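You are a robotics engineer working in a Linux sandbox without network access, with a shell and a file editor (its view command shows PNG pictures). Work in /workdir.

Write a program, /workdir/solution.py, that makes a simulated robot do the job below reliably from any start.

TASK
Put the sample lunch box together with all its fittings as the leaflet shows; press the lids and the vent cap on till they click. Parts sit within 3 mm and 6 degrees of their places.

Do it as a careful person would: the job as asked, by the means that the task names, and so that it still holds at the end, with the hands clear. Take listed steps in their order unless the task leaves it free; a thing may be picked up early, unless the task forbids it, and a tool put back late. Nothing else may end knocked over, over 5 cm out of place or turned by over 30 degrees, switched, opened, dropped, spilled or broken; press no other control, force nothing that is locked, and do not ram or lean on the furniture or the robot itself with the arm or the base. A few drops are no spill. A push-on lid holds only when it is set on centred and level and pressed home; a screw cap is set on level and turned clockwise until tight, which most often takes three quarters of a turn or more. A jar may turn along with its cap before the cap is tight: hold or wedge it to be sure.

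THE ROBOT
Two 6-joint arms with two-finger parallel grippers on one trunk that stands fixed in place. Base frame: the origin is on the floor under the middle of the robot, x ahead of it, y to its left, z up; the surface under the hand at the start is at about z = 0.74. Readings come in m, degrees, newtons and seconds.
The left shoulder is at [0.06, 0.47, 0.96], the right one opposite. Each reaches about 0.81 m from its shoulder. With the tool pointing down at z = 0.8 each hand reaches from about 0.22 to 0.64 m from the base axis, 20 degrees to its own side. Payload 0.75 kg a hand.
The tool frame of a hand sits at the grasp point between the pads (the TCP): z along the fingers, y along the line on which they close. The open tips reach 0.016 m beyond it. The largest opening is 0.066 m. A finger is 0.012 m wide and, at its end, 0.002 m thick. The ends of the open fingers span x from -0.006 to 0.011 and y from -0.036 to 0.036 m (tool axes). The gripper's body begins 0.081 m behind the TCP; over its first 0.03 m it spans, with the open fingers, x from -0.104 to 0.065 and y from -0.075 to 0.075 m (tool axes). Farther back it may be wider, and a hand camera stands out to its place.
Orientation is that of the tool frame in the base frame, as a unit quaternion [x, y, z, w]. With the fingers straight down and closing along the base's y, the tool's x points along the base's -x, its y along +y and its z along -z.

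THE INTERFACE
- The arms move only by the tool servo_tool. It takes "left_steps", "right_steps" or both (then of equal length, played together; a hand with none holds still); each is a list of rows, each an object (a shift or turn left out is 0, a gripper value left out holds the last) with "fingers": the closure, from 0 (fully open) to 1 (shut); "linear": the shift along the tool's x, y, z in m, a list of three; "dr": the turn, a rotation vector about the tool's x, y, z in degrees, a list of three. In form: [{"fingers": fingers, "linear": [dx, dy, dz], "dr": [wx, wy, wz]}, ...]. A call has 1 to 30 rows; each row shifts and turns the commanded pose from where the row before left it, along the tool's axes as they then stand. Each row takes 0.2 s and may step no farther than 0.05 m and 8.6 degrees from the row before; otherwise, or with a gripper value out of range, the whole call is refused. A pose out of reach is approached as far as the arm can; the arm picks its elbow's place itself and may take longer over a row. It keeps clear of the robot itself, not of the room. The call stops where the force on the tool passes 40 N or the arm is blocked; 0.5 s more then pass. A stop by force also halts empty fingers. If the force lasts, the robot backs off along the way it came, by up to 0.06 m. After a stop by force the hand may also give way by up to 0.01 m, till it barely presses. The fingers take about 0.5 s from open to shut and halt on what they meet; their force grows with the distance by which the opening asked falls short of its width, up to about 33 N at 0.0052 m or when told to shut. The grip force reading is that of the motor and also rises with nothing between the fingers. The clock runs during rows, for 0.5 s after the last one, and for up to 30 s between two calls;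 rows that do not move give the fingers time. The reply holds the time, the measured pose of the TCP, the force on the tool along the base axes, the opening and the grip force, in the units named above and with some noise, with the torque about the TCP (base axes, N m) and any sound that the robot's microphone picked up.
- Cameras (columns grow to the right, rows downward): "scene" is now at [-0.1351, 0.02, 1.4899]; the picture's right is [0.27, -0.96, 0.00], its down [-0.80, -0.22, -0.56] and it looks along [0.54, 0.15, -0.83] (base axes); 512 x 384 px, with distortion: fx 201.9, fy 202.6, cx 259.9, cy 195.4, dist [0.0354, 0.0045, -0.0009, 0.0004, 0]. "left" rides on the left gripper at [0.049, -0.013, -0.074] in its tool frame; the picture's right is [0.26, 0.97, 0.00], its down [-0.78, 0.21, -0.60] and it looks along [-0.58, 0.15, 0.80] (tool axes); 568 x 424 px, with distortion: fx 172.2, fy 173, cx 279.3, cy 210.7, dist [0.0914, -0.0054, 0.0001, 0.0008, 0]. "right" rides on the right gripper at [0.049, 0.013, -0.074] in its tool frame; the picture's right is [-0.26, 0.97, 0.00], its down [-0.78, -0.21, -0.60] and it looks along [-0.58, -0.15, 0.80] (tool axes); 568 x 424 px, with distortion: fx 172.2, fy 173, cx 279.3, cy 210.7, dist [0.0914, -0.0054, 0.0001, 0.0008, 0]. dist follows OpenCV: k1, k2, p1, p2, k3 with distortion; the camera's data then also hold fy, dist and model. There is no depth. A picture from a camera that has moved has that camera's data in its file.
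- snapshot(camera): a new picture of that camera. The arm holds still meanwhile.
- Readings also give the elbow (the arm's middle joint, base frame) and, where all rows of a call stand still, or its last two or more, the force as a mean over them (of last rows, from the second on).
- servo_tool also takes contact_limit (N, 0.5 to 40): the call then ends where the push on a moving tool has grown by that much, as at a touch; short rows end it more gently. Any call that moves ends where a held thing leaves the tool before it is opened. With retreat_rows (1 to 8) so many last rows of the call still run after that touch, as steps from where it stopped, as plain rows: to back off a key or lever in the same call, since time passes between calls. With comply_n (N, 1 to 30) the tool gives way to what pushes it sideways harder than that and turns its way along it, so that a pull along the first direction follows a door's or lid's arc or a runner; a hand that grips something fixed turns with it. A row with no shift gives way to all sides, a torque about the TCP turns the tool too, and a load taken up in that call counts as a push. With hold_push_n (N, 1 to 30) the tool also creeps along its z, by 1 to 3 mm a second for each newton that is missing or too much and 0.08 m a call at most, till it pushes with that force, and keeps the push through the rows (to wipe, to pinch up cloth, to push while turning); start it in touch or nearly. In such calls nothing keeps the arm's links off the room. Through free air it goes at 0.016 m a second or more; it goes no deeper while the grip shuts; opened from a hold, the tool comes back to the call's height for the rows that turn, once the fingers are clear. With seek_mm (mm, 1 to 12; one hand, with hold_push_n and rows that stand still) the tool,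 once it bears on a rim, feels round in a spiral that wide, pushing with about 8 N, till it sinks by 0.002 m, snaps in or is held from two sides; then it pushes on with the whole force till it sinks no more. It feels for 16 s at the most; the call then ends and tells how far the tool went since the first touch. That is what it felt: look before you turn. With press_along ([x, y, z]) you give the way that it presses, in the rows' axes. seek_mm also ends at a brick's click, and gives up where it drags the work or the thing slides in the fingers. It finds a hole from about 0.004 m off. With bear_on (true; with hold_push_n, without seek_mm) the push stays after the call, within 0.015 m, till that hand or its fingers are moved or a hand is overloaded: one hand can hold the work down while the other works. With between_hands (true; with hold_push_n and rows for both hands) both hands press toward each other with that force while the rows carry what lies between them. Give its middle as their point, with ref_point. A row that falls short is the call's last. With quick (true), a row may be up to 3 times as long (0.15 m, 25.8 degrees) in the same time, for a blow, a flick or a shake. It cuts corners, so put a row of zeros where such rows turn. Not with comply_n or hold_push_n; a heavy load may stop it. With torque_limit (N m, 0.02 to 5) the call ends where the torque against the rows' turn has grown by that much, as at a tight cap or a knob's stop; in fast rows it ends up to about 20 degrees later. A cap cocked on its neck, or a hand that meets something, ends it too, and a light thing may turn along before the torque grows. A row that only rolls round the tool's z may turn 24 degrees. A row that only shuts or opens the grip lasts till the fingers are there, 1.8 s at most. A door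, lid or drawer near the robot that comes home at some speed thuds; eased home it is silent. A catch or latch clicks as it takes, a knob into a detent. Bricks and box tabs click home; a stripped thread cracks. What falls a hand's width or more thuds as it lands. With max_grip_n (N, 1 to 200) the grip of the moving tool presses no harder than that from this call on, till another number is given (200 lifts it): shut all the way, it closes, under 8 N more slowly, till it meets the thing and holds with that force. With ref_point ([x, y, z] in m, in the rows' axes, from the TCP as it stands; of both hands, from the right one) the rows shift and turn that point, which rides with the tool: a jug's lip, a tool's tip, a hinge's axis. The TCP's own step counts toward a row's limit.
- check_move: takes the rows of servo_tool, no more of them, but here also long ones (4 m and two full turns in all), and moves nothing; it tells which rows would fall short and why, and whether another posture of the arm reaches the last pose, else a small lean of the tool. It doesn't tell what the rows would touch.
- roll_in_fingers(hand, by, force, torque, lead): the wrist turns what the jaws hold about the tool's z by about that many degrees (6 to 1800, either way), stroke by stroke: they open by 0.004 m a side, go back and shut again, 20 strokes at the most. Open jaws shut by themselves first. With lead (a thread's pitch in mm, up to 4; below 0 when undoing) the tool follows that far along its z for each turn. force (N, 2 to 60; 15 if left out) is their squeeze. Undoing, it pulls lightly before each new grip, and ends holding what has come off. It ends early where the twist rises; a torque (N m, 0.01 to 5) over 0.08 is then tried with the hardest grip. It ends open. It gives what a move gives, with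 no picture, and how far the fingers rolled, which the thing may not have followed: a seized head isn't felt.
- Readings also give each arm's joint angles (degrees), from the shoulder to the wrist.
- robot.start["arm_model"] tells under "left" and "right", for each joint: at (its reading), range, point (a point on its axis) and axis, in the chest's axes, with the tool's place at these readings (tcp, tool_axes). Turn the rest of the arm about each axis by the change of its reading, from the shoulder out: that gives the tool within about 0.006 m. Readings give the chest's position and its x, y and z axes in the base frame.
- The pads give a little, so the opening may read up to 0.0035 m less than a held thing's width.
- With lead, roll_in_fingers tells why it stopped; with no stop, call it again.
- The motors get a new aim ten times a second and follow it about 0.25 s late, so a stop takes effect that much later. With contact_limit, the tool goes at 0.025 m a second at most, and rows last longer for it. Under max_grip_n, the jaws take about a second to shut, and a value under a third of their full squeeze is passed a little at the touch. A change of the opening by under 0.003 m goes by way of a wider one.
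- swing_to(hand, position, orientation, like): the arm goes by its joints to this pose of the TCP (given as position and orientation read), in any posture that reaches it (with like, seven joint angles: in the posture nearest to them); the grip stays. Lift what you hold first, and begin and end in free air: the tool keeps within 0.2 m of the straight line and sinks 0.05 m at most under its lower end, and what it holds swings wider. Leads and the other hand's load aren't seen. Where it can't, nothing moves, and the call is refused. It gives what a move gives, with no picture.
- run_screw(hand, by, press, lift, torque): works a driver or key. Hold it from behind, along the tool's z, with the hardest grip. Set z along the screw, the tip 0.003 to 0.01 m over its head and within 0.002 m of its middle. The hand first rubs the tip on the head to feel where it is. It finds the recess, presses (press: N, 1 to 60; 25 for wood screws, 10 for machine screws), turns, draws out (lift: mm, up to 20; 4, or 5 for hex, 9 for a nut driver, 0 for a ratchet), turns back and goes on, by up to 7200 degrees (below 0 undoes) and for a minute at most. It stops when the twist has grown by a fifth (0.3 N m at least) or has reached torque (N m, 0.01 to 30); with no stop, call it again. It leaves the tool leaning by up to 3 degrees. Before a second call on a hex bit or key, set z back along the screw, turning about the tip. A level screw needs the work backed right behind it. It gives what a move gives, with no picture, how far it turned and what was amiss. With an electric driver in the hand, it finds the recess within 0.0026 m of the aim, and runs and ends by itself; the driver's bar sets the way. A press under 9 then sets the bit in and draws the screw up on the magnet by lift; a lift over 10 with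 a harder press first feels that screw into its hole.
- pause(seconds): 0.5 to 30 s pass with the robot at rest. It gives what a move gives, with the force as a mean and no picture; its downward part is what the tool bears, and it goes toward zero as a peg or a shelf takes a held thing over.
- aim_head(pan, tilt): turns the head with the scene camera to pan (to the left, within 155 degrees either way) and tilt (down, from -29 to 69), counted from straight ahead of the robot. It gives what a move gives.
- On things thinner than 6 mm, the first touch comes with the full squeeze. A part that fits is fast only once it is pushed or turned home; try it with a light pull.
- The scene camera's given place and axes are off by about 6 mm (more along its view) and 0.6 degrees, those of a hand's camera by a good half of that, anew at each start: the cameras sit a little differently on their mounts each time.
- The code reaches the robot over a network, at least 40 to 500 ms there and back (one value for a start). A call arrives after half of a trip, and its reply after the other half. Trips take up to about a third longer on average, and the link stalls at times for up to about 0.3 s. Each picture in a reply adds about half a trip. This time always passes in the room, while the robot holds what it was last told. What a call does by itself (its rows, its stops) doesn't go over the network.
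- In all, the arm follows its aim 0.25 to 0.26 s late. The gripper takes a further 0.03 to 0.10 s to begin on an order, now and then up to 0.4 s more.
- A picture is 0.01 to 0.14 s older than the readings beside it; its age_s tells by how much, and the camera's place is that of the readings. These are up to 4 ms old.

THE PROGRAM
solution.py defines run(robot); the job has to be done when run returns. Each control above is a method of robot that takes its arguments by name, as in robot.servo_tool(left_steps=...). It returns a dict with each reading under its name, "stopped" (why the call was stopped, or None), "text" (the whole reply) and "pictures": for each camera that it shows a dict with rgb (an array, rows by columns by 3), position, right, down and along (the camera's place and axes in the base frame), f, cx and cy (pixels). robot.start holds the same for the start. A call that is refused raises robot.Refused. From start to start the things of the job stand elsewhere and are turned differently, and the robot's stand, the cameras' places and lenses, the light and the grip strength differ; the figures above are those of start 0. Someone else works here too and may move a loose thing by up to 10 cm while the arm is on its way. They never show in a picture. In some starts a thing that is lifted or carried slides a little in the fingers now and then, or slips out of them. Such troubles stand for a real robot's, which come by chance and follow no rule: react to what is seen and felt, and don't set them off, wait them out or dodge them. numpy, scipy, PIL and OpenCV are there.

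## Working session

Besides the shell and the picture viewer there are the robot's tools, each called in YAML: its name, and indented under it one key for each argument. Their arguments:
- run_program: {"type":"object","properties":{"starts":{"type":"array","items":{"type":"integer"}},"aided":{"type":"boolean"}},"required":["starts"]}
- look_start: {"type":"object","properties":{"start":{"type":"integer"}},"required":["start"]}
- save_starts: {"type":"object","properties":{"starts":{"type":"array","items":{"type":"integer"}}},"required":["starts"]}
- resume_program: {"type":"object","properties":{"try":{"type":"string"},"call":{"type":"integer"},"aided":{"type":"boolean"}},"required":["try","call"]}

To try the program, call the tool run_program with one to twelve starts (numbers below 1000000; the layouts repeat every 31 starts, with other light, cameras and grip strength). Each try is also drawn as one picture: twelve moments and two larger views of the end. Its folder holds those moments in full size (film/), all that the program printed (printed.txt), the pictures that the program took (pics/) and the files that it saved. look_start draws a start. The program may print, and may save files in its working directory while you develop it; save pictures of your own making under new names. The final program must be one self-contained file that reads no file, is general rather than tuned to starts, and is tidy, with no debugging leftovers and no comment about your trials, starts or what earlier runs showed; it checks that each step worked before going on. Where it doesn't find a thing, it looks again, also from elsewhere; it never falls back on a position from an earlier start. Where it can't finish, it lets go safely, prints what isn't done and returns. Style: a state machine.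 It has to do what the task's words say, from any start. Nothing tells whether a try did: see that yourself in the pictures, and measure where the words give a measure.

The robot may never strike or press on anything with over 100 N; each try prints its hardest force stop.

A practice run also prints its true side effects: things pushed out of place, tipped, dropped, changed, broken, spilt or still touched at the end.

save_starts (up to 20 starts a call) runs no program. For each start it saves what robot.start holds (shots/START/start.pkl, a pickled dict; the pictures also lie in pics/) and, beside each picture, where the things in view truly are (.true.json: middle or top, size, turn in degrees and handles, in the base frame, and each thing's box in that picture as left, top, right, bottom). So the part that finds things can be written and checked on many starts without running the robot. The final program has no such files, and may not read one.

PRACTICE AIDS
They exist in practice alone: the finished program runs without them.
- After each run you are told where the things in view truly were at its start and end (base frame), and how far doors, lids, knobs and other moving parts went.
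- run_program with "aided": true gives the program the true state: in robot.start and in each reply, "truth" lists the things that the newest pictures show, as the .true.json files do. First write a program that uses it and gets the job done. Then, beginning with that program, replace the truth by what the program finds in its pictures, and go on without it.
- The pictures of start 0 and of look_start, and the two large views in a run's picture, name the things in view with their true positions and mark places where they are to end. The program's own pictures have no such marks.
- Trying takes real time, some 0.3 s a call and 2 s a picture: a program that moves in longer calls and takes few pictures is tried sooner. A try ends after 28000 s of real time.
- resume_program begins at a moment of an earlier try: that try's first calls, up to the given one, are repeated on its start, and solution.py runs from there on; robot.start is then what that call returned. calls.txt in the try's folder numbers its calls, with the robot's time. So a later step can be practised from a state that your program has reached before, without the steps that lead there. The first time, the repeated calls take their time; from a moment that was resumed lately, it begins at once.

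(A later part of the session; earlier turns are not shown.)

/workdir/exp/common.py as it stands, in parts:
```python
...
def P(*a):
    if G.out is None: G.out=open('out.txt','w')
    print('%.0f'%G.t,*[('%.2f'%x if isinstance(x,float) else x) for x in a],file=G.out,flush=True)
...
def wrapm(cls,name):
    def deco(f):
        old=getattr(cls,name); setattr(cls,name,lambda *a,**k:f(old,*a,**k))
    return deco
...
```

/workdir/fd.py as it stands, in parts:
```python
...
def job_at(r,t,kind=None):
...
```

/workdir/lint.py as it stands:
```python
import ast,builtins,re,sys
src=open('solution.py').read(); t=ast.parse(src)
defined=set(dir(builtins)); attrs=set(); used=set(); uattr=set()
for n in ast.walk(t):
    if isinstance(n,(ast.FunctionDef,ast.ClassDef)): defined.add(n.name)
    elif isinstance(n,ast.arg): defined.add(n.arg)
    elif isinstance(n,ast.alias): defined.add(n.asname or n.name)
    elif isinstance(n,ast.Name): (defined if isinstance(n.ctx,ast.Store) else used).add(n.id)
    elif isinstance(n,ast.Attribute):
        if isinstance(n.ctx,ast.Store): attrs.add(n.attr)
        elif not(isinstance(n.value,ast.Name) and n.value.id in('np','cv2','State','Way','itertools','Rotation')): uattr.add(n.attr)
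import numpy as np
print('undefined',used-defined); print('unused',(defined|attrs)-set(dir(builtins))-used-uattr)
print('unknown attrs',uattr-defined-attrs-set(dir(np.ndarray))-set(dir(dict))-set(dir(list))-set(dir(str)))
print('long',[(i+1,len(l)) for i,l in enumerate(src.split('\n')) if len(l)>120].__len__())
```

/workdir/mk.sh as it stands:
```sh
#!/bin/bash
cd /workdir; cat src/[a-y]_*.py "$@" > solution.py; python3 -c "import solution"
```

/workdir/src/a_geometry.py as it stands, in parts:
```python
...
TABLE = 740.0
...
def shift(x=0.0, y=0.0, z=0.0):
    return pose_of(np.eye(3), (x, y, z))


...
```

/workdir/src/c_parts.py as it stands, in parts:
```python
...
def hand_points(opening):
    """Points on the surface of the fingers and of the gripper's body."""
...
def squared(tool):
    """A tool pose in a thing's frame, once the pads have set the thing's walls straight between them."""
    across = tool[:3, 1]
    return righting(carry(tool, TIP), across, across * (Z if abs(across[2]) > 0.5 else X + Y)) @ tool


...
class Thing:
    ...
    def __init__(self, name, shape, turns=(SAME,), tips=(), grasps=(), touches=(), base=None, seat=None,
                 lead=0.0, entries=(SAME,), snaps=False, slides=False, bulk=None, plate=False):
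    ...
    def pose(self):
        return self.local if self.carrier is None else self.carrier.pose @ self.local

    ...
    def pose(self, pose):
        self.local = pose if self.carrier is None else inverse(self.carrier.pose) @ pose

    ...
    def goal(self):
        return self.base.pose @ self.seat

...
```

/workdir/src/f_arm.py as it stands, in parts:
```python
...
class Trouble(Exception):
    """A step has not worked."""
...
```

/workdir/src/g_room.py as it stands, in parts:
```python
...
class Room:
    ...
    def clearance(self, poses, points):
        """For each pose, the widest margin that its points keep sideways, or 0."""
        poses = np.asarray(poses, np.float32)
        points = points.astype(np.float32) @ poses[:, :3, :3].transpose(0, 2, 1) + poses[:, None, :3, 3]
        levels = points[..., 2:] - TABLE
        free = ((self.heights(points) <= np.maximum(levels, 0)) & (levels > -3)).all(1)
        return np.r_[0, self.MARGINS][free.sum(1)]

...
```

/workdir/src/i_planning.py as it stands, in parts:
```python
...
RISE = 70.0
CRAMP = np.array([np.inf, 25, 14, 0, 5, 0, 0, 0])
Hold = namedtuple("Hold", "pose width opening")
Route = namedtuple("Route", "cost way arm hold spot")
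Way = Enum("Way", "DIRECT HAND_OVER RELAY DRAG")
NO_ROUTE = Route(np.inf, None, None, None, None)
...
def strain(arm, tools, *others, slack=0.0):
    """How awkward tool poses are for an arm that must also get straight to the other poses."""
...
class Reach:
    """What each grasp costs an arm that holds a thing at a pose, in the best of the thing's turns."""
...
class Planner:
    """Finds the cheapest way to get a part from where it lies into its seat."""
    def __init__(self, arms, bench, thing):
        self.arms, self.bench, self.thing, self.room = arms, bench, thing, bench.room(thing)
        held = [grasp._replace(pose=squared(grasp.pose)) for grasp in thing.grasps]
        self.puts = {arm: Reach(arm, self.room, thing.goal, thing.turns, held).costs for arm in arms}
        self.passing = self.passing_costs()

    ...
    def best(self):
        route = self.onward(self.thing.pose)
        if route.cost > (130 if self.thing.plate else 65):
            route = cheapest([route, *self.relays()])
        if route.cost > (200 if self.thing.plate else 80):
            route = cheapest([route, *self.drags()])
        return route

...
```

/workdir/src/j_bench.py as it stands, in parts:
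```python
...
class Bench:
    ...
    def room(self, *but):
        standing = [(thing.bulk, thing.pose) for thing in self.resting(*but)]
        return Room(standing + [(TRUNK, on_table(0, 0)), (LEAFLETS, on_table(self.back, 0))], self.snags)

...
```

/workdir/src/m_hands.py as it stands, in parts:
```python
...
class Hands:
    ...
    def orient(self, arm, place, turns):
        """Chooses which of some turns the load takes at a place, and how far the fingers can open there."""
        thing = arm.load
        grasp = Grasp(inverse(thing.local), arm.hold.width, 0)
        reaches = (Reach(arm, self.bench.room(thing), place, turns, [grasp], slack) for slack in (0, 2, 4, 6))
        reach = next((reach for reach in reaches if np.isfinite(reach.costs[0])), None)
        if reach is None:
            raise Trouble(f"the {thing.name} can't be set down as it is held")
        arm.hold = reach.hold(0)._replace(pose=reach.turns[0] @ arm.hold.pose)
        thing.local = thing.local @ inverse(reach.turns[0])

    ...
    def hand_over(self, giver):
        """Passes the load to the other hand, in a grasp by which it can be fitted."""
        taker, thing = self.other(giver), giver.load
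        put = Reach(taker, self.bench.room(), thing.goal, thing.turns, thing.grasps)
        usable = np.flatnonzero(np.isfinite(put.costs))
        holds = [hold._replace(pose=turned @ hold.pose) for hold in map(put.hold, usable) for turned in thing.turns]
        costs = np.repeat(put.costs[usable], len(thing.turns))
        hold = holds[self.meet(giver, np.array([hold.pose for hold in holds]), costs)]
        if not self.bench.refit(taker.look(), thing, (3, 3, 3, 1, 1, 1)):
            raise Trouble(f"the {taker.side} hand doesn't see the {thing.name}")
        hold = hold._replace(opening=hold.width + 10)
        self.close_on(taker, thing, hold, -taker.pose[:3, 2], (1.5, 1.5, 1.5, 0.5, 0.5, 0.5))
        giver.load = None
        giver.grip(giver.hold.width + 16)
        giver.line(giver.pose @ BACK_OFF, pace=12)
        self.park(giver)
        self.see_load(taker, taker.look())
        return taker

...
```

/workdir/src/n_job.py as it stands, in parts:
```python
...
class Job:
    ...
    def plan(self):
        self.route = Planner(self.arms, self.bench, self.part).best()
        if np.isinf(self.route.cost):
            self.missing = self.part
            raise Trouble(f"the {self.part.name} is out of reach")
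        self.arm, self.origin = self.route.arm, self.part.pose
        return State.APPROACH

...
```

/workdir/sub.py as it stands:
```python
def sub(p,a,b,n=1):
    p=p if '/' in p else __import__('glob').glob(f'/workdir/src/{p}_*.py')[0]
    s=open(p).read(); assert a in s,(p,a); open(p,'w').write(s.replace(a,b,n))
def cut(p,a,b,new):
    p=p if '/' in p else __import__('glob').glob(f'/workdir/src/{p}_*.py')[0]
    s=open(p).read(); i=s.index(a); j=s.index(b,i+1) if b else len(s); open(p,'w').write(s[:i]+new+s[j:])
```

```bash
cd /workdir && cat fd.py | head -60; cat src/h_*.py | sed -n 1,140p
```

```text
# fd.py run...: offline relocate on the first search after each drop/slip
from core import *
import os,re,io,zlib,multiprocessing as mp
def job_at(r,t,kind=None):
    D=pickle.load(open(f'runs/{r}/log.pkl','rb')); j=Job(types.SimpleNamespace(start=D['start'])); s=[s for s in D['snaps'] if s[1]<=t and kind in(None,s[2])][-1]
    O=[j.robot,j.bench,j.hands,*j.arms,*j.bench.things,Hold,Route,*Way,*State]
    class U(pickle.Unpickler):
        def persistent_load(s,i): return O[i]
    a,b,c,l,d,tr=U(io.BytesIO(zlib.decompress(s[3]))).load(); j.__dict__.update(a); j.bench.__dict__.update(b)
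    for x,y in [*zip(j.arms,c),*zip([a.linkage for a in j.arms],l),*zip(j.bench.things,d)]: x.__dict__.update(y)
    for t,u in zip(j.bench.things,Bench().things):
        if t is not j.bench.lid: t.lies=u.lies
    return j,s[1]
def cases(prefix):
    for f in sorted(glob.glob(f'runs/{prefix}*/out.txt')):
        r=f.split('/')[1]; on=False
        for l in open(f):
            on|=bool(re.search(r'DROP |left the tool|DRAG',l))
            m=re.search(r'find#(\d+) ([a-z ]+) \[',l)
            if m and on: yield r,m[2],int(m[1]); on=False
def ripples(b,t,V): return [[int(100*x) for x in end_ripples(t,p,V)] for p in (t.pose,t.flipped(t.pose,X))]
def one(c):
    r,n,i=c; L=load(r); j,t0=job_at(r,L[i]['t']-.01,L[i]['tag']); E=[e for e in L[:i+1] if e['t']>t0][-8:]; t=next(t for t in j.bench.things if t.name==n); tr=L[i]['truth'][NAMES[n]]
    V=[vw(e) for e in E]; F=Finder(j.bench,V,t.middle if t.placed else Z,50 if L[i]['tag']=='inspect' else 170 if len(E)<8 else np.inf); t1=time.time(); S=F.find([t],True); c=1000*np.array(tr['centre'])
    o='%s #%d %s t%d %s '%(r[1:3]+r[9:],i,n,tr['tilt'],np.array([int(100*s.merit) for s in S][:10 if n in('spoon','fork') else 4]))
    if t.placed:
        o+='tilt %.0f e%s'%(angle_between(t.pose[:3,2],Z),t.middle-c)
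        if t.round and 'ripples' in globals(): o+=str(ripples(j.bench,t,V))
    ims=[zoom(v,c,3*t.shape.radius+20,(190,170),[(t.shape,t.pose)] if t.placed else []) for v in V[-2:]]
    cv2.putText(ims[0],'%s #%d'%(r[-2:],i),(3,12),0,.4,(0,255,0))
    return o+' %.0fs'%(time.time()-t1),ims if not t.placed or abs(abs(t.pose[2,2])-abs(np.cos(np.radians(tr['tilt']))))>.1 else []
if __name__=='__main__':
    cv2.setNumThreads(1); I=[]
    with mp.Pool(2) as p:
        for o,ims in p.imap(one,[c for a in sys.argv[1:] for c in cases(a) if re.search(os.environ.get('N',''),c[1])]): print(re.sub(' +',' ',o)); I+=ims
    if I: tile(I,8)


# ---------------------------------------------------------------- calibration

class Calibration:
    """A Kalman filter for the arms' joint offsets and camera mounts, and for the box's place."""

    def __init__(self, arms, box):
        self.arms, self.box, self.first_pose = arms, box, box.pose
        joints, mount, flange = (1.2, 0.7, 0.7, 3.0, 1.0, 2.8), (2.6, 2.6, 4.2, 0.35, 0.35, 0.35), (0.7, 0.7, 0.7)
        self.covariance = spread(*2 * (joints + mount + flange), 20, 20, 5)
        self.state = np.zeros(len(self.covariance))
        self.apply(self.state)

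    def apply(self, state):
        for arm, own in zip(self.arms, state[:-3].reshape(2, -1)):
            arm.offsets, arm.mount, arm.flange = own[:6], arm.given_mount @ from_twist(own[6:12]), shift(*own[12:])
        self.box.pose = self.first_pose @ shift(*state[-3:-1]) @ spin(Z, state[-1])

    def absorb(self, arm, matcher, place, wobble, least):
        """Learns from where a picture shows a shape that the state puts at place(tool)."""
        def seen(state):
            self.apply(state)
            tool = arm.pose_at(arm.angles_in(matcher.view.picture))
            return inverse(tool @ arm.mount) @ place(tool)

        varied = [seen(self.state + 0.01 * step) for step in np.eye(len(self.state))]
        expected = seen(self.state)
        slopes = np.stack([to_twist(inverse(expected) @ pose) / 0.01 for pose in varied], 1)
        doubt = slopes @ self.covariance @ slopes.T + wobble
        guess = matcher.view.pose @ expected
        fit = matcher.fit(guess, doubt, 16)
        if fit.support < 0.57 or fit.count < least:
            return False
        gain = self.covariance @ slopes.T @ np.linalg.inv(doubt)
        self.state = self.state + gain @ to_twist(inverse(guess) @ fit.pose)
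        self.covariance = self.covariance - gain @ (doubt - fit.covariance) @ gain.T
        self.apply(self.state)
        return True

    def learn_fingers(self, arm, picture, opening):
        matcher = Matcher(View(picture, arm.view_of(picture, opening).pose, arm.tint), fingers_shape(opening))
        return self.absorb(arm, matcher, lambda tool: tool, spread(0.1, 0.1, 0.15, 0.1, 0.1, 0.1), 60)

    def learn_box(self, arm, picture, opening):
        matcher = Matcher(arm.view_of(picture, opening), self.box.shape)
        return self.absorb(arm, matcher, lambda tool: self.box.pose, spread(0.3, 0.3, 0.3, 0.15, 0.15, 0.1), 220)
```

```bash
cd /workdir && ls src; grep -n "def pot_grasps\|def .*grasps" -A22 src/*.py | sed -n 1,120p
```

```text
a_geometry.py
b_shapes.py
c_parts.py
d_vision.py
e_kinematics.py
f_arm.py
g_room.py
h_calibration.py
i_planning.py
j_bench.py
k_finding.py
m_hands.py
n_job.py
src/c_parts.py:93:    def __init__(self, name, shape, turns=(SAME,), tips=(), grasps=(), touches=(), base=None, seat=None,
src/c_parts.py-94-                 lead=0.0, entries=(SAME,), snaps=False, slides=False, bulk=None, plate=False):
src/c_parts.py-95-        self.name, self.shape, self.bulk, self.turns = name, shape, bulk or shape, np.array(turns)
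src/c_parts.py-96-        self.lies = [SAME] + [self.grounded(tip) for tip in tips]
src/c_parts.py-97-        self.grasps, self.touches, self.plate, self.round = grasps, touches, plate, turns is ROUND
src/c_parts.py-98-        self.base, self.seat, self.lead, self.entries = base, seat, lead, entries
src/c_parts.py-99-        self.snaps, self.slides = snaps, slides
src/c_parts.py-100-        self.carrier = self.local = None
src/c_parts.py-101-        self.fitted = False
src/c_parts.py-102-
src/c_parts.py-103-    def flipped(self, pose, axis, angle=180):
src/c_parts.py-104-        """A pose turned about one of the thing's own axes through its middle."""
src/c_parts.py-105-        return pose @ shift(*self.shape.middle) @ spin(axis, angle) @ shift(*-self.shape.middle)
src/c_parts.py-106-
src/c_parts.py-107-    def lookalikes(self, pose):
src/c_parts.py-108-        """The poses that a rough one may stand for: a slim thing can have any face up, a broad one doesn't roll."""
src/c_parts.py-109-        if self.round or self.plate:
src/c_parts.py-110-            return [pose]
src/c_parts.py-111-        if np.ptp(self.shape.corners[:, 1]) > 30:
src/c_parts.py-112-            return [self.flipped(pose, X, -heading(pose[2, 2:0:-1]))]
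src/c_parts.py-113-        return [self.flipped(self.flipped(pose, Z, end), X, roll) for end in (0, 180) for roll in range(0, 360, 90)]
src/c_parts.py-114-
src/c_parts.py-115-    def settled(self, pose):
--
src/i_planning.py:35:    def __init__(self, arm, room, pose, turns, grasps, slack=0.0):
src/i_planning.py-36-        self.grasps = grasps
src/i_planning.py-37-        tools = pose @ turns[:, None] @ np.array([grasp.pose for grasp in grasps])
src/i_planning.py-38-        costs = strain(arm, tools, shift(z=RISE) @ tools, slack=slack / 2)
src/i_planning.py-39-        costs[tools[..., 2, 2] >= -0.45] = np.inf
src/i_planning.py-40-        widths, clearances = np.array([grasp.width for grasp in grasps]), np.zeros(costs.shape, int)
src/i_planning.py-41-        for width in set(widths):
src/i_planning.py-42-            chosen = np.isfinite(costs) & (widths == width)
src/i_planning.py-43-            clearances[chosen] = room.clearance(shift(z=slack) @ tools[chosen], hand_points(width + 3 - slack))
src/i_planning.py-44-        costs += CRAMP[clearances] + 8 * room.snagging(tools) ** 2 + [grasp.cost / 2 for grasp in grasps]
src/i_planning.py-45-        best = costs.argmin(0), np.arange(len(widths))
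src/i_planning.py-46-        self.costs, self.turns, self.clearances = costs[best], turns[best[0]], clearances[best]
src/i_planning.py-47-
src/i_planning.py-48-    def hold(self, index):
src/i_planning.py-49-        grasp = self.grasps[index]
src/i_planning.py-50-        return Hold(self.turns[index] @ grasp.pose, grasp.width, min(grasp.width + 3 + self.clearances[index], WIDEST))
src/i_planning.py-51-
src/i_planning.py-52-
src/i_planning.py-53-class Planner:
src/i_planning.py-54-    """Finds the cheapest way to get a part from where it lies into its seat."""
src/i_planning.py-55-
src/i_planning.py-56-    def __init__(self, arms, bench, thing):
src/i_planning.py-57-        self.arms, self.bench, self.thing, self.room = arms, bench, thing, bench.room(thing)
```

```bash
cd /workdir && cat src/g_room.py; sed -n 1,92p src/c_parts.py | cut -c1-160 | grep -n -i "pot\|grasp\|ROUND"; grep -n -i "pot" src/j_bench.py src/c_parts.py | cut -c1-200
```

```text
# ---------------------------------------------------------------- free room

class Room:
    """How high things stand on the table, with several margins around them."""

    CORNER, SIZE = np.array([100, -520]), np.array([720, 1100])
    MARGINS = (1, 2, 4, 7)

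    def __init__(self, placed, snags=()):
        self.snags = snags
        heights = np.zeros(self.SIZE, np.uint8)
        solids = [carry(pose, solid.corners) for shape, pose in placed for solid in shape.solids]
        for corners in sorted(solids, key=lambda corners: corners[:, 2].max()):
            rim = cv2.convexHull((8 * (corners[:, :2] - self.CORNER)[:, ::-1]).astype(np.int32))
            cv2.fillConvexPoly(heights, rim, int(np.clip(corners[:, 2].max() - TABLE + 0.5, 0, 255)), shift=3)
        self.maps = np.stack([cv2.dilate(heights, cv2.getStructuringElement(cv2.MORPH_ELLIPSE, (2 * margin + 1,) * 2))
                              for margin in self.MARGINS], -1)

    def heights(self, points):
        cells = np.clip(points[..., :2] - self.CORNER + 0.5, 0, self.SIZE - 1).astype(int)
        return self.maps[cells[..., 0], cells[..., 1]]

    def clearance(self, poses, points):
        """For each pose, the widest margin that its points keep sideways, or 0."""
        poses = np.asarray(poses, np.float32)
        points = points.astype(np.float32) @ poses[:, :3, :3].transpose(0, 2, 1) + poses[:, None, :3, 3]
        levels = points[..., 2:] - TABLE
        free = ((self.heights(points) <= np.maximum(levels, 0)) & (levels > -3)).all(1)
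        return np.r_[0, self.MARGINS][free.sum(1)]

    def snagging(self, poses):
        """For each pose, how often a hand has failed on its way to one like it."""
        return sum((norm(change[..., :3, 3], axis=-1) < 15) & (norm(change[..., :3, :3], axis=(-2, -1)) < 0.7)
                   for change in (poses - snag for snag in self.snags))


DOWN = spin(Y, 180)
BEARINGS = np.array([spin(Z, toward) @ spin(Y, -tilt) @ spin(Z, roll) @ DOWN for tilt in range(0, 61, 12)
                     for toward in range(-120, 121, 20 if tilt else 360) for roll in range(0, 360, 20)])


def viewpoint(arm, room, target, distance, wish):
    """Joint angles from which an arm's camera sees a point well; wish(angles, sights) adds to their cost."""
    sights = unit([(0, -0.25, 1), (0, -0.42, 1), (0.5, -0.5, 1), (-0.5, -0.5, 1), (0, 0.1, 1)]) @ arm.mount[:3, :3].T
    spots = arm.mount[:3, 3] + np.concatenate([sights * distance * stretch for stretch in (1, 1.3, 1.8)])
    costs = np.repeat(np.add.outer((0, 30, 70), (2, 0, 15, 15, 20)).ravel(), len(BEARINGS)).astype(float)
    poses = np.concatenate([shift(*target) @ BEARINGS @ shift(*-spot) for spot in spots])
    angles, sights = arm.angles_for(poses), unit(target - (poses @ arm.mount)[:, :3, 3])
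    costs += wish(angles, sights)
    order = np.flatnonzero(arm.linkage.margin(angles) > 4)
    order = order[np.argsort(costs[order])]
    hand = hand_points(WIDEST)
    for first in range(0, len(order), 100):
        some = order[first:first + 100]
        clear = room.clearance(shift(z=-25) @ poses[some], hand) == Room.MARGINS[-1]
        if clear.any():
            return angles[some[clear][0]], costs[some[clear][0]]
    return None, np.inf
45:Grasp = namedtuple("Grasp", "pose width cost")
49:    """Grasps that close along `across`, with the tips as deep as `point`, tilted in many ways."""
50:    grasps = []
55:        grasps.append(Grasp(pose, width, cost + (tilt / 15) ** 2 + 2 * abs(lean)))
56:    return grasps
70:ROUND = [spin(Z, angle) for angle in range(0, 360, 10)]
src/c_parts.py:217:def pot(box, colour, y):
src/c_parts.py:221:    return Thing(colour + " pot", shape, ROUND, SIDEWAYS[:1], grasps, base=box, seat=shift(51, y, 4), lead=5)
src/c_parts.py:224:def pot_lid(base):
src/c_parts.py:273:    pots = [pot(box, "orange", -29), pot(box, "purple", 29)]
src/c_parts.py:279:    return [grooved_divider(box), short_divider(box), *pots, *map(pot_lid, pots), rest, spoon, fork, lid, vent_cap(lid)]
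```

```bash
cd /workdir && cat > rc2.py <<'E'
from fd import *
j,t0=job_at('048_start221',634.9,'plan'); t=j.part; b=j.bench; p=b.box.pose; a=j.arms[0]
held=[g._replace(pose=squared(g.pose)) for g in t.grasps]
print(len(held),len(t.turns),[(round(g.width,1),g.cost) for g in held])
for dx in (0,20,40):
  b.box.pose=shift(dx)@p; room=b.room(t)
  tools=t.goal@t.turns[:,None]@np.array([g.pose for g in held])
  for a in j.arms:
    c=strain(a,tools,shift(z=RISE)@tools); c[tools[...,2,2]>=-.45]=np.inf
    print('dx',dx,a.side,'finite strain',np.isfinite(c).sum(0))
  for s in (0,2,4):
    cl=np.array([[room.clearance([shift(z=s)@tools[i,k]],hand_points(held[k].width+3-s))[0] for k in range(len(held))] for i in range(len(tools))])
    cl[tools[...,2,2]>=-.45]=0
    print('  slack',s,'clear',(cl>0).sum(0))
E
python3 rc2.py
```

```text
144 36 [(36, 11.111111111111112), (36, 9.0), (36, 7.111111111111111), (36, 5.4444444444444455), (36, 4.0), (36, 2.777777777777778), (36, 1.7777777777777777), (36, 1.0), (36, 0.4444444444444444), (36, 0.1111111111111111), (36, 0.0), (36, 0.1111111111111111), (36, 0.4444444444444444), (36, 1.0), (36, 1.7777777777777777), (36, 2.777777777777778), (36, 4.0), (36, 5.4444444444444455), (36, 7.111111111111111), (36, 9.0), (36, 11.111111111111112), (36, 11.111111111111112), (36, 9.0), (36, 7.111111111111111), (36, 5.4444444444444455), (36, 4.0), (36, 2.777777777777778), (36, 1.7777777777777777), (36, 1.0), (36, 0.4444444444444444), (36, 0.1111111111111111), (36, 0.0), (36, 0.1111111111111111), (36, 0.4444444444444444), (36, 1.0), (36, 1.7777777777777777), (36, 2.777777777777778), (36, 4.0), (36, 5.4444444444444455), (36, 7.111111111111111), (36, 9.0), (36, 11.111111111111112), (36, 69.44444444444446), (36, 64.0), (36, 58.777777777777786), (36, 53.77777777777777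), (36, 49.0), (36, 44.44444444444445), (36, 40.11111111111111), (36, 36.0), (36, 32.111111111111114), (36, 28.444444444444443), (36, 25.0), (36, 21.777777777777782), (36, 18.777777777777775), (36, 16.0), (36, 13.444444444444443), (36, 11.111111111111112), (36, 9.0), (36, 7.111111111111111), (36, 5.4444444444444455), (36, 4.0), (36, 2.777777777777778), (36, 1.7777777777777777), (36, 1.0), (36, 0.4444444444444444), (36, 0.1111111111111111), (36, 0.0), (36, 0.1111111111111111), (36, 0.4444444444444444), (36, 1.0), (36, 1.7777777777777777), (36, 2.777777777777778), (36, 4.0), (36, 5.4444444444444455), (36, 7.111111111111111), (36, 9.0), (36, 11.111111111111112), (36, 13.444444444444443), (36, 16.0), (36, 18.777777777777775), (36, 21.777777777777782), (36, 25.0), (36, 28.444444444444443), (36, 32.111111111111114), (36, 36.0), (36, 40.11111111111111), (36, 44.44444444444445), (36, 49.0), (36, 53.77777777777777), (36, 58.777777777777786), (36, 64.0), (36, 69.44444444444446), (36, 69.44444444444446), (36, 64.0), (36, 58.777777777777786), (36, 53.77777777777777), (36, 49.0), (36, 44.44444444444445), (36, 40.11111111111111), (36, 36.0), (36, 32.111111111111114), (36, 28.444444444444443), (36, 25.0), (36, 21.777777777777782), (36, 18.777777777777775), (36, 16.0), (36, 13.444444444444443), (36, 11.111111111111112), (36, 9.0), (36, 7.111111111111111), (36, 5.4444444444444455), (36, 4.0), (36, 2.777777777777778), (36, 1.7777777777777777), (36, 1.0), (36, 0.4444444444444444), (36, 0.1111111111111111), (36, 0.0), (36, 0.1111111111111111), (36, 0.4444444444444444), (36, 1.0), (36, 1.7777777777777777), (36, 2.777777777777778), (36, 4.0), (36, 5.4444444444444455), (36, 7.111111111111111), (36, 9.0), (36, 11.111111111111112), (36, 13.444444444444443), (36, 16.0), (36, 18.777777777777775),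 (36, 21.777777777777782), (36, 25.0), (36, 28.444444444444443), (36, 32.111111111111114), (36, 36.0), (36, 40.11111111111111), (36, 44.44444444444445), (36, 49.0), (36, 53.77777777777777), (36, 58.777777777777786), (36, 64.0), (36, 69.44444444444446)]
dx 0 left finite strain [11 11 12 14 14 13 13 11  5  0  0  0  6 10 11 12 12 13 11 11 11 11 11 12 14 14 13 13 11  5  0  0  0  6 10 11 12 12 13 11 11 11 11 10  0  0  0  0  0  0  0  0  0  0  0  0
  0  0  0  0  0  0  0  0  0  0  0  0  0  0  0  0  0  0  0  0  0  0  0  0  0  0  0  0  0  0  0  0  0  0  0 11 11 11 10  0  0  0  0  0  0  0  0  0  0  0  0  0  0  0  0  0
  0  0  0  0  0  0  0  0  0  0  0  0  0  0  0  0  0  0  0  0  0  0  0  0  0  0  0  0  0  0 11 11]
dx 0 right finite strain [ 9 10 12 12 11  9  7  0  0  0  0  0  0  0  6  8  9 11 11  9  9  9 10 12 12 11  9  7  0  0  0  0  0  0  0  6  8  9 11 11  9  9  9  9  0  0  0  0  0  0  0  0  0  0  0  0
  0  0  0  0  0  0  0  0  0  0  0  0  0  0  0  0  0  0  0  0  0  0  0  0  0  0  0  0  0  0  0  0  0  0  0  9  9  9  9  0  0  0  0  0  0  0  0  0  0  0  0  0  0  0  0  0
  0  0  0  0  0  0  0  0  0  0  0  0  0  0  0  0  0  0  0  0  0  0  0  0  0  0  0  0  0  0  9  9]
  slack 0 clear [0 1 2 4 5 5 5 4 4 2 5 6 5 6 5 5 5 4 1 0 0 0 1 2 4 5 5 5 4 4 2 5 6 5 6 5 5 5 4 1 0 0 0 0 0 0 0 0 0 0 0 0 0 0 0 0 0 0 0 0 0 0 0 0 0 0 0 0 0 0 0 0 0 0 0 0 0 0 0 0 0 0 0 0
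 0 0 0 0 0 0 0 0 0 0 0 0 0 0 0 0 0 0 0 0 0 0 0 0 0 0 0 0 0 0 0 0 0 0 0 0 0 0 0 0 0 0 0 0 0 0 0 0 0 0 0 0 0 0 0 0 0 0 0 0]
  slack 2 clear [ 0  2  3  4  6  5  7  9  9 11  9  9  7  7  6  6  6  5  3  1  0  0  2  3  4  6  5  7  9  9 11  9  9  7  7  6  6  6  5  3  1  0  0  0  0  0  0  0  0  0  0  0  0  0  0  0
  0  0  0  0  0  0  0  0  0  0  0  0  0  0  0  0  0  0  0  0  0  0  0  0  0  0  0  0  0  0  0  0  0  0  0  0  0  0  0  0  0  0  0  0  0  0  0  0  0  0  0  0  0  0  0  0
  0  0  0  0  0  0  0  0  0  0  0  0  0  0  0  0  0  0  0  0  0  0  0  0  0  0  0  0  0  0  0  0]
  slack 4 clear [ 0  2  3  5  6  8 10 10 12 14 12  9  9  8  7  6  7  5  3  3  0  0  2  3  5  6  8 10 10 12 14 12  9  9  8  7  6  7  5  3  3  0  0  0  0  0  0  0  0  0  0  0  0  0  0  0
  0  0  0  0  0  0  0  0  0  0  0  0  0  0  0  0  0  0  0  0  0  0  0  0  0  0  0  0  0  0  0  0  0  0  0  0  0  0  0  0  0  0  0  0  0  0  0  0  0  0  0  0  0  0  0  0
  0  0  0  0  0  0  0  0  0  0  0  0  0  0  0  0  0  0  0  0  0  0  0  0  0  0  0  0  0  0  0  0]
dx 20 left finite strain [10 10 11 13 13 11 10  7  0  0  0  0  0  6  9 10 11 12 11 10 10 10 10 11 13 13 11 10  7  0  0  0  0  0  6  9 10 11 12 11 10 10  9  9  0  0  0  0  0  0  0  0  0  0  0  0
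  0  0  0  0  0  0  0  0  0  0  0  0  0  0  0  0  0  0  0  0  0  0  0  0  0  0  0  0  0  0  0  0  0  0  0 10  9  9  9  0  0  0  0  0  0  0  0  0  0  0  0  0  0  0  0  0
  0  0  0  0  0  0  0  0  0  0  0  0  0  0  0  0  0  0  0  0  0  0  0  0  0  0  0  0  0  0 10  9]
dx 20 right finite strain [ 8  9 11 10  9  7  0  0  0  0  0  0  0  0  3  6  7 10 10  8  8  8  9 11 10  9  7  0  0  0  0  0  0  0  0  3  6  7 10 10  8  8  7  9  0  0  0  0  0  0  0  0  0  0  0  0
  0  0  0  0  0  0  0  0  0  0  0  0  0  0  0  0  0  0  0  0  0  0  0  0  0  0  0  0  0  0  0  0  0  0  0  9  7  7  9  0  0  0  0  0  0  0  0  0  0  0  0  0  0  0  0  0
  0  0  0  0  0  0  0  0  0  0  0  0  0  0  0  0  0  0  0  0  0  0  0  0  0  0  0  0  0  0  9  7]
  slack 0 clear [0 1 2 4 5 5 5 4 4 2 5 6 5 6 5 5 5 4 1 0 0 0 1 2 4 5 5 5 4 4 2 5 6 5 6 5 5 5 4 1 0 0 0 0 0 0 0 0 0 0 0 0 0 0 0 0 0 0 0 0 0 0 0 0 0 0 0 0 0 0 0 0 0 0 0 0 0 0 0 0 0 0 0 0
 0 0 0 0 0 0 0 0 0 0 0 0 0 0 0 0 0 0 0 0 0 0 0 0 0 0 0 0 0 0 0 0 0 0 0 0 0 0 0 0 0 0 0 0 0 0 0 0 0 0 0 0 0 0 0 0 0 0 0 0]
  slack 2 clear [ 0  2  3  4  6  5  7  9  9 11  9  9  7  7  6  6  6  5  3  0  0  0  2  3  4  6  5  7  9  9 11  9  9  7  7  6  6  6  5  3  0  0  0  0  0  0  0  0  0  0  0  0  0  0  0  0
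  0  0  0  0  0  0  0  0  0  0  0  0  0  0  0  0  0  0  0  0  0  0  0  0  0  0  0  0  0  0  0  0  0  0  0  0  0  0  0  0  0  0  0  0  0  0  0  0  0  0  0  0  0  0  0  0
  0  0  0  0  0  0  0  0  0  0  0  0  0  0  0  0  0  0  0  0  0  0  0  0  0  0  0  0  0  0  0  0]
  slack 4 clear [ 0  2  3  5  6  8 10 10 12 14 12  9  9  8  7  6  7  5  3  0  0  0  2  3  5  6  8 10 10 12 14 12  9  9  8  7  6  7  5  3  0  0  0  0  0  0  0  0  0  0  0  0  0  0  0  0
  0  0  0  0  0  0  0  0  0  0  0  0  0  0  0  0  0  0  0  0  0  0  0  0  0  0  0  0  0  0  0  0  0  0  0  0  0  0  0  0  0  0  0  0  0  0  0  0  0  0  0  0  0  0  0  0
  0  0  0  0  0  0  0  0  0  0  0  0  0  0  0  0  0  0  0  0  0  0  0  0  0  0  0  0  0  0  0  0]
dx 40 left finite strain [ 8  8 10 11 11  9  7  0  0  0  0  0  0  0  6  8 10 10 11  9  8  8  8 10 11 11  9  7  0  0  0  0  0  0  0  6  8 10 10 11  9  8  8 10  0  0  0  0  0  0  0  0  0  0  0  0
  0  0  0  0  0  0  0  0  0  0  0  0  0  0  0  0  0  0  0  0  0  0  0  0  0  0  0  0  0  0  0  0  0  0  0 10  8  8 10  0  0  0  0  0  0  0  0  0  0  0  0  0  0  0  0  0
  0  0  0  0  0  0  0  0  0  0  0  0  0  0  0  0  0  0  0  0  0  0  0  0  0  0  0  0  0  0 10  8]
dx 40 right finite strain [6 8 9 9 7 3 0 0 0 0 0 0 0 0 0 3 6 8 8 8 6 6 8 9 9 7 3 0 0 0 0 0 0 0 0 0 3 6 8 8 8 6 6 8 0 0 0 0 0 0 0 0 0 0 0 0 0 0 0 0 0 0 0 0 0 0 0 0 0 0 0 0 0 0 0 0 0 0 0 0 0 0 0 0
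 0 0 0 0 0 0 0 8 6 6 8 0 0 0 0 0 0 0 0 0 0 0 0 0 0 0 0 0 0 0 0 0 0 0 0 0 0 0 0 0 0 0 0 0 0 0 0 0 0 0 0 0 0 0 0 0 0 0 8 6]
  slack 0 clear [0 1 2 4 5 5 5 4 4 2 5 6 5 6 5 5 5 4 1 0 0 0 1 2 4 5 5 5 4 4 2 5 6 5 6 5 5 5 4 1 0 0 0 0 0 0 0 0 0 0 0 0 0 0 0 0 0 0 0 0 0 0 0 0 0 0 0 0 0 0 0 0 0 0 0 0 0 0 0 0 0 0 0 0
 0 0 0 0 0 0 0 0 0 0 0 0 0 0 0 0 0 0 0 0 0 0 0 0 0 0 0 0 0 0 0 0 0 0 0 0 0 0 0 0 0 0 0 0 0 0 0 0 0 0 0 0 0 0 0 0 0 0 0 0]
  slack 2 clear [ 0  2  3  4  6  5  7  9  9 11  9  9  7  7  6  6  6  5  3  0  0  0  2  3  4  6  5  7  9  9 11  9  9  7  7  6  6  6  5  3  0  0  0  0  0  0  0  0  0  0  0  0  0  0  0  0
  0  0  0  0  0  0  0  0  0  0  0  0  0  0  0  0  0  0  0  0  0  0  0  0  0  0  0  0  0  0  0  0  0  0  0  0  0  0  0  0  0  0  0  0  0  0  0  0  0  0  0  0  0  0  0  0
  0  0  0  0  0  0  0  0  0  0  0  0  0  0  0  0  0  0  0  0  0  0  0  0  0  0  0  0  0  0  0  0]
  slack 4 clear [ 0  2  3  5  6  8 10 10 12 14 12  9  9  8  7  6  7  5  3  0  0  0  2  3  5  6  8 10 10 12 14 12  9  9  8  7  6  7  5  3  0  0  0  0  0  0  0  0  0  0  0  0  0  0  0  0
  0  0  0  0  0  0  0  0  0  0  0  0  0  0  0  0  0  0  0  0  0  0  0  0  0  0  0  0  0  0  0  0  0  0  0  0  0  0  0  0  0  0  0  0  0  0  0  0  0  0  0  0  0  0  0  0
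  0  0  0  0  0  0  0  0  0  0  0  0  0  0  0  0  0  0  0  0  0  0  0  0  0  0  0  0  0  0  0  0]
```

```bash
cd /workdir && python3 - <<'E'
from sub import *
sub('i','''CRAMP = np.array([np.inf, 25, 14, 0, 5, 0, 0, 0])
''','''CRAMP = np.array([np.inf, 25, 14, 0, 5, 0, 0, 0])
SLACKS = (0, 1, 2, 4, 6)
''')
sub('i','''    def hold(self, index):
        grasp = self.grasps[index]''','''    @classmethod
    def eased(cls, *situation):
        """The reach that gives up the least of the usual margins and still leaves a grasp, or None."""
        reaches = (cls(*situation, slack) for slack in SLACKS)
        return next((reach for reach in reaches if np.isfinite(reach.costs.min())), None)

    def hold(self, index):
        grasp = self.grasps[index]''')
sub('i','''    def __init__(self, arms, bench, thing):
        self.arms, self.bench, self.thing, self.room = arms, bench, thing, bench.room(thing)''','''    def __init__(self, arms, bench, thing, slack=0.0):
        self.arms, self.bench, self.thing, self.room = arms, bench, thing, bench.room(thing)''')
sub('i','''thing.turns, held).costs for arm in arms}''','''thing.turns, held, slack).costs for arm in arms}''')
sub('m','''        reaches = (Reach(arm, self.bench.room(thing), place, turns, [grasp], slack) for slack in (0, 2, 4, 6))
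        reach = next((reach for reach in reaches if np.isfinite(reach.costs[0])), None)
''','''        reach = Reach.eased(arm, self.bench.room(thing), place, turns, [grasp])
''')
sub('m','''        put = Reach(taker, self.bench.room(), thing.goal, thing.turns, thing.grasps)
''','''        put = Reach.eased(taker, self.bench.room(), thing.goal, thing.turns, thing.grasps)
        if put is None:
            raise Trouble(f"the {taker.side} hand can't fit the {thing.name}")
''')
sub('n','''        self.route = Planner(self.arms, self.bench, self.part).best()
        if np.isinf(self.route.cost):
''','''        routes = (Planner(self.arms, self.bench, self.part, slack).best() for slack in SLACKS[:-1])
        self.route = next((route for route in routes if np.isfinite(route.cost)), NO_ROUTE)
        if self.route is NO_ROUTE:
''')
E
grep -n "def eased" src/*.py; ./mk.sh; python3 lint.py; cat exp/common.py | head -60; sed -n 210,235p src/c_parts.py; sed -n 44,57p src/c_parts.py
```

```text
src/f_arm.py:176:def eased(count):
src/i_planning.py:50:    def eased(cls, *situation):
undefined {'trouble'}
unused {'choose', '_', 'approach', 'finish', 'check', 'review', 'press', 'inspect', 'recover', 'release', 'calibrate'}
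unknown attrs {'solve', 'query', 'as_matrix', 'neighbors', 'multivariate_normal', 'swing_to', 'support', 'integers', 'simplices', 'Refused', 'snapshot', 'setter', 'svd', 'findall', 'normal', 'inv', '_replace', 'as_rotvec', 'cholesky', 'servo_tool', 'default_rng', 'volume', 'as_quat', 'equations', 'permutation'}
long 0

np.set_printoptions(precision=1,suppress=True,linewidth=170)
import pickle,types,time,traceback
NAMES={'orange pot':'orange sauce pot','purple pot':'purple sauce pot','spoon':'thick spoon','fork':'thick fork','box lid':'lunch box lid','box':'sample lunch box','numeral rack':'numeral holder'}
LOG=[]; SNAPS=[]; G=types.SimpleNamespace(calls=0,t=0,out=None,tag='',truth={},fresh={},reply=None)
def P(*a):
    if G.out is None: G.out=open('out.txt','w')
    print('%.0f'%G.t,*[('%.2f'%x if isinstance(x,float) else x) for x in a],file=G.out,flush=True)
class Rec:
    def __init__(s,robot):
        s.r=robot; s.start=robot.start; s.Refused=robot.Refused; G.truth={t['name']:t for t in robot.start.get('truth',[])}
    def __getattr__(s,n):
        def f(**k):
            r=getattr(s.r,n)(**k); G.calls+=1; G.t=r.get('time',G.t)
            if n=='snapshot': G.fresh={t['name']:t for t in r.get('truth',[])}; G.truth={**G.truth,**G.fresh}
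            else:
                G.reply=r
                for l in r['text'].split('\n'):
                    if 'short by' in l or not l.startswith(('time','left','right','chest','head','stops so far')): P('   TEXT',l[:260])
            return r
        return f
def TT(n): t=G.truth[NAMES.get(n,n)]; return on_table(1000*t['centre'][0],1000*t['centre'][1],t['yaw'])
def wrapm(cls,name):
    def deco(f):
        old=getattr(cls,name); setattr(cls,name,lambda *a,**k:f(old,*a,**k))
    return deco
@wrapm(Arm,'look')
def _(old,a):
    v=old(a); pic=dict(v.picture); pic['rgb']=cv2.imencode('.png',np.asarray(pic['rgb'],np.uint8))[1]
    LOG.append(dict(h=a.side,tag=G.tag,t=G.t,pic=pic,opening=a.opening,truth=G.truth,fresh=list(G.fresh),fits=[])); return v
@wrapm(Matcher,'fit')
def _(old,m,g,c,*r):
    G.fit=old(m,g,c,*r); G.guess=g; G.cov=c; return G.fit
@wrapm(Bench,'fit')
def _(old,b,v,t,d):
    poses={x.name:x.pose for x in b.known()}; f=old(b,v,t,d); tr=G.fresh.get(NAMES.get(t.name,t.name))
    LOG[-1]['fits'].append(dict(name=t.name,guess=G.guess,cov=G.cov,pose=f.pose,support=f.support,count=f.count,poses=poses))
    dm=carry(f.pose,t.shape.middle)-carry(G.guess,t.shape.middle)
    P('  fit#%d'%(len(LOG)-1),t.name,{Hands.SLID:'loose',Hands.GRIPPED:'tight',Hands.DROOPED:'tight'}.get(d,''),float(f.support),f.count,'d',np.r_[dm,turn_vector(f.pose[:3,:3]@G.guess[:3,:3].T)],*(['err',carry(f.pose,t.shape.middle)-1000*np.array(tr['centre']),'tilt',tr['tilt']] if tr else []))
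    return f
@wrapm(Arm,'line')
def _(old,a,*g,**k):
    z=a.pose[2,3]; old(a,*g,**k); P('    line dz %.0f miss'%(g[-1][2,3]-z),carry(a.pose,TIP)-carry(g[-1],TIP),'w %.1f'%a.opening)
@wrapm(Arm,'grip')
def _(old,a,w):
    old(a,w); P('    grip',float(w),'->',a.opening,G.reply[a.side+'_grip_force'])
def save(robot,arms):
    st=dict(robot.start); st['pictures']={k:{**p,'rgb':None} for k,p in st.get('pictures',{}).items()}
    pickle.dump(dict(log=LOG,snaps=SNAPS,start=st,cal={a.side:(a.offsets,a.mount,a.tint,a.flange) for a in arms}),open('log.pkl','wb'))
def rel(n):
    t=G.truth[NAMES.get(n,n)]; b=TT('box'); return carry(inverse(b),1000*np.array(t['centre'])),wrap(t['yaw']-heading(b[:3,0])),t['tilt'],1000*np.array(t['foot_top_z'])-740
    grasps += [grasp for x in (-30, 30) for grasp in pinches((x, -1.7, 17.5), Z, -Y, 35)]
    shape = Shape("yellow", [block((-48.6, 48.6), (-2, 2), (0, 34.8))], grazing=0)
    return Thing("short divider", shape, FLIPS, tips=SIDEWAYS[:1], grasps=grasps,
                 touches=[(x, y, 17.5) for x in (-35, 35) for y in (-2, 2)],
                 base=box, seat=shift(-42.6, 0, 4), lead=35, entries=(shift(4),), plate=True)


def pot(box, colour, y):
    shape = Shape(colour, [drum((17.9, 1.5), (17.9, 28))], marks=[ring(28 * Z, 16.3, 48, side=-1)],
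                  grazing=0, sheen=0.55)
    grasps = pinches((0, 0, 18), Y, -Z, 36) + pinches((0, 0, 12), Y, Z, 36, 125)
    return Thing(colour + " pot", shape, ROUND, SIDEWAYS[:1], grasps, base=box, seat=shift(51, y, 4), lead=5)


def pot_lid(base):
    shape = Shape(base.shape.colour, [drum((20.4, 0.3), (20.4, 10.6), (19.3, 11.6))])
    grasps = pinches((0, 0, 3), Y, -Z, 41) + pinches((0, 0, 8.5), Y, Z, 41, 125)
    return Thing(base.name + " lid", shape, ROUND, grasps=grasps, touches=[(0, 0, 11.6)], base=base,
                 seat=shift(z=20), lead=8, snaps=True)


def cutlery_rest(box):
    def solids(top):
        return [block((-90.6, 90.6), (-28, 28), (1, 3)),
                *(block(xs, (-28, 28), (3, top)) for xs in ((-90.6, -73), (73, 90.6))),
                *(block((-73, 73), ys, (3, top)) for ys in ((-28, -25.9), (-1.2, 1.2), (25.9, 28)))]

Grasp = namedtuple("Grasp", "pose width cost")


def pinches(point, across, inward, width, sweep=50, leans=(0,), cost=0):
    """Grasps that close along `across`, with the tips as deep as `point`, tilted in many ways."""
    grasps = []
    for side, tilt, lean in itertools.product((1, -1), range(-sweep, sweep + 1, 5), leans):
        upright = pose_of(np.c_[np.cross(side * across, inward), side * across, inward], point)
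        corner = 4.5 * np.cos(np.radians(tilt)) + 4.7 * abs(np.sin(np.radians(tilt)))
        pose = upright @ shift(z=-corner) @ spin(X, lean) @ spin(Y, tilt) @ shift(*-TIP)
        grasps.append(Grasp(pose, width, cost + (tilt / 15) ** 2 + 2 * abs(lean)))
    return grasps
```

```bash
cd /workdir && sed -i 's/def eased(cls/def loosened(cls/; s/Reach\.eased(/Reach.loosened(/' src/i_planning.py src/m_hands.py && cat > exp/far.py <<'E'

_strain=strain; G.far=0
def strain(arm,tools,*others,slack=0.0):
    c=_strain(arm,tools,*others,slack=slack)
    return np.where(np.isfinite(_strain(arm,shift(G.far)@tools,*[shift(G.far)@o for o in others],slack=slack)),c,np.inf) if G.far else c
@wrapm(Reach,'__init__')
def _(old,s,arm,room,pose,turns,grasps,slack=0.0):
    G.far=30*(len(turns)==36 and TABLE+3<pose[2,3]<TABLE+30 and pose[2,2]>.9); old(s,arm,room,pose,turns,grasps,slack)
    if G.far: P('   REACH',arm.side,slack,len(grasps),float(s.costs.min()))
    G.far=0
E
./mk.sh exp/common.py exp/log.py exp/far.py; cat lg.sh
```

```text
#!/bin/bash
grep -v "joints allow" runs/$1/out.txt | sed 's/  */ /g; s/\[ /[/g; s/ \]/]/g; s/array//g; s/np.float64//g'
```

run_program:
  starts: [221]
  aided: true

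```text
start 221: the program ran to its end; ended at 1298 s after 629 calls; force stops 0; side effects: none; picture: runs/049_start221/film.png
truly, at the start (base frame, m): sample lunch box middle [0.521, 0.064, 0.771], turned -95.0 degrees; grooved divider middle [0.368, 0.283, 0.748], turned -89.0 degrees; short divider middle [0.434, 0.252, 0.762], turned -61.0 degrees; orange sauce pot middle [0.418, -0.079, 0.754], turned -70.0 degrees; purple sauce pot middle [0.348, -0.076, 0.754], turned -2.0 degrees; cutlery rest middle [0.637, 0.321, 0.744], turned -64.0 degrees; thick spoon middle [0.363, 0.071, 0.746], turned -81.0 degrees; thick fork middle [0.417, 0.038, 0.746], turned -93.0 degrees; orange pot lid middle [0.598, -0.124, 0.746], turned -133.0 degrees; purple pot lid middle [0.419, -0.193, 0.746], turned 80.0 degrees; lunch box lid middle [0.67, 0.06, 0.757], turned -90.0 degrees; vent cap middle [0.485, -0.086, 0.748], turned 18.0 degrees; divider holder middle [0.453, 0.263, 0.748], turned -61.0 degrees; two numeral middle [0.435, -0.267, 0.78], turned -90.0 degrees; seven numeral middle [0.435, -0.323, 0.78], turned -90.0 degrees; yuan sign middle [0.515, -0.267, 0.78], turned -90.0 degrees
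truly, at the end (base frame, m): sample lunch box middle [0.516, 0.063, 0.771], turned -92.0 degrees; grooved divider middle [0.516, 0.057, 0.761], turned -2.0 degrees; cutlery rest middle [0.516, 0.063, 0.783], turned -92.0 degrees; thick spoon middle [0.503, 0.064, 0.789], turned -93.0 degrees; thick fork middle [0.53, 0.062, 0.789], turned -92.0 degrees; orange pot lid middle [0.485, 0.014, 0.77], turned -7.0 degrees; purple pot lid middle [0.543, 0.01, 0.77], turned 86.0 degrees; lunch box lid middle [0.516, 0.063, 0.813], turned -92.0 degrees; vent cap middle [0.516, 0.063, 0.83], turned 77.0 degrees; numeral rail middle [0.4, -0.51, 0.758], turned -90.0 degrees; seven numeral middle [0.435, -0.323, 0.78], turned -90.0 degrees; two numeral middle [0.435, -0.267, 0.78], turned -90.0 degrees; price stand base middle [0.525, -0.51, 0.751], turned -90.0 degrees; nine numeral middle [0.515, -0.323, 0.78], turned -90.0 degrees; lantern roof middle [0.455, 0.66, 0.775], turned -90.0 degrees; yellow pane middle [0.582, 0.605, 0.811], turned -90.0 degrees
Setback: the hands can't meet at the grooved divider.
Setback: the purple pot lid can't be set down as it is held.
The lunch box is put together.
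```

```bash
cd /workdir && ./mk.sh; ./lg.sh 049_start221 | grep -n "REACH\|Setback\|TROUBLE\|recover\|plan\|TEXT" | grep -v "click" | cut -c1-170 | awk '!s[$0]++' | head -90
```

```text
168:602 REACH left 0 144 inf
169:602 REACH right 0 144 inf
170:602 REACH left 1 144 27.56
171:602 REACH right 1 144 inf
185:622 REACH left 0 1 inf
186:622 REACH left 1 1 26.68
211:649 REACH left 0 144 8.43
212:649 REACH right 0 144 inf
226:664 REACH left 0 1 1.56
249:686 REACH left 0 144 26.86
250:686 REACH right 0 144 inf
271:720 REACH left 0 144 26.86
272:720 REACH right 0 144 inf
286:741 REACH left 0 1 inf
287:741 REACH left 1 1 inf
288:741 REACH left 2 1 inf
289:741 REACH left 4 1 27.17
302:761 TEXT heard: snap
314:767 REACH left 0 144 17.25
315:767 REACH right 0 144 inf
336:799 REACH left 0 144 17.25
337:799 REACH right 0 144 inf
351:820 REACH left 0 1 15.17
369:841 REACH left 0.00 144 17.18
370:841 REACH right 0.00 144 inf
383:889 REACH left 0 144 17.18
384:889 REACH right 0 144 inf
398:908 REACH left 0 1 15.29
411:930 TEXT heard: snap
596:1242 TEXT heard: snap
632:1287 TEXT heard: snap
```

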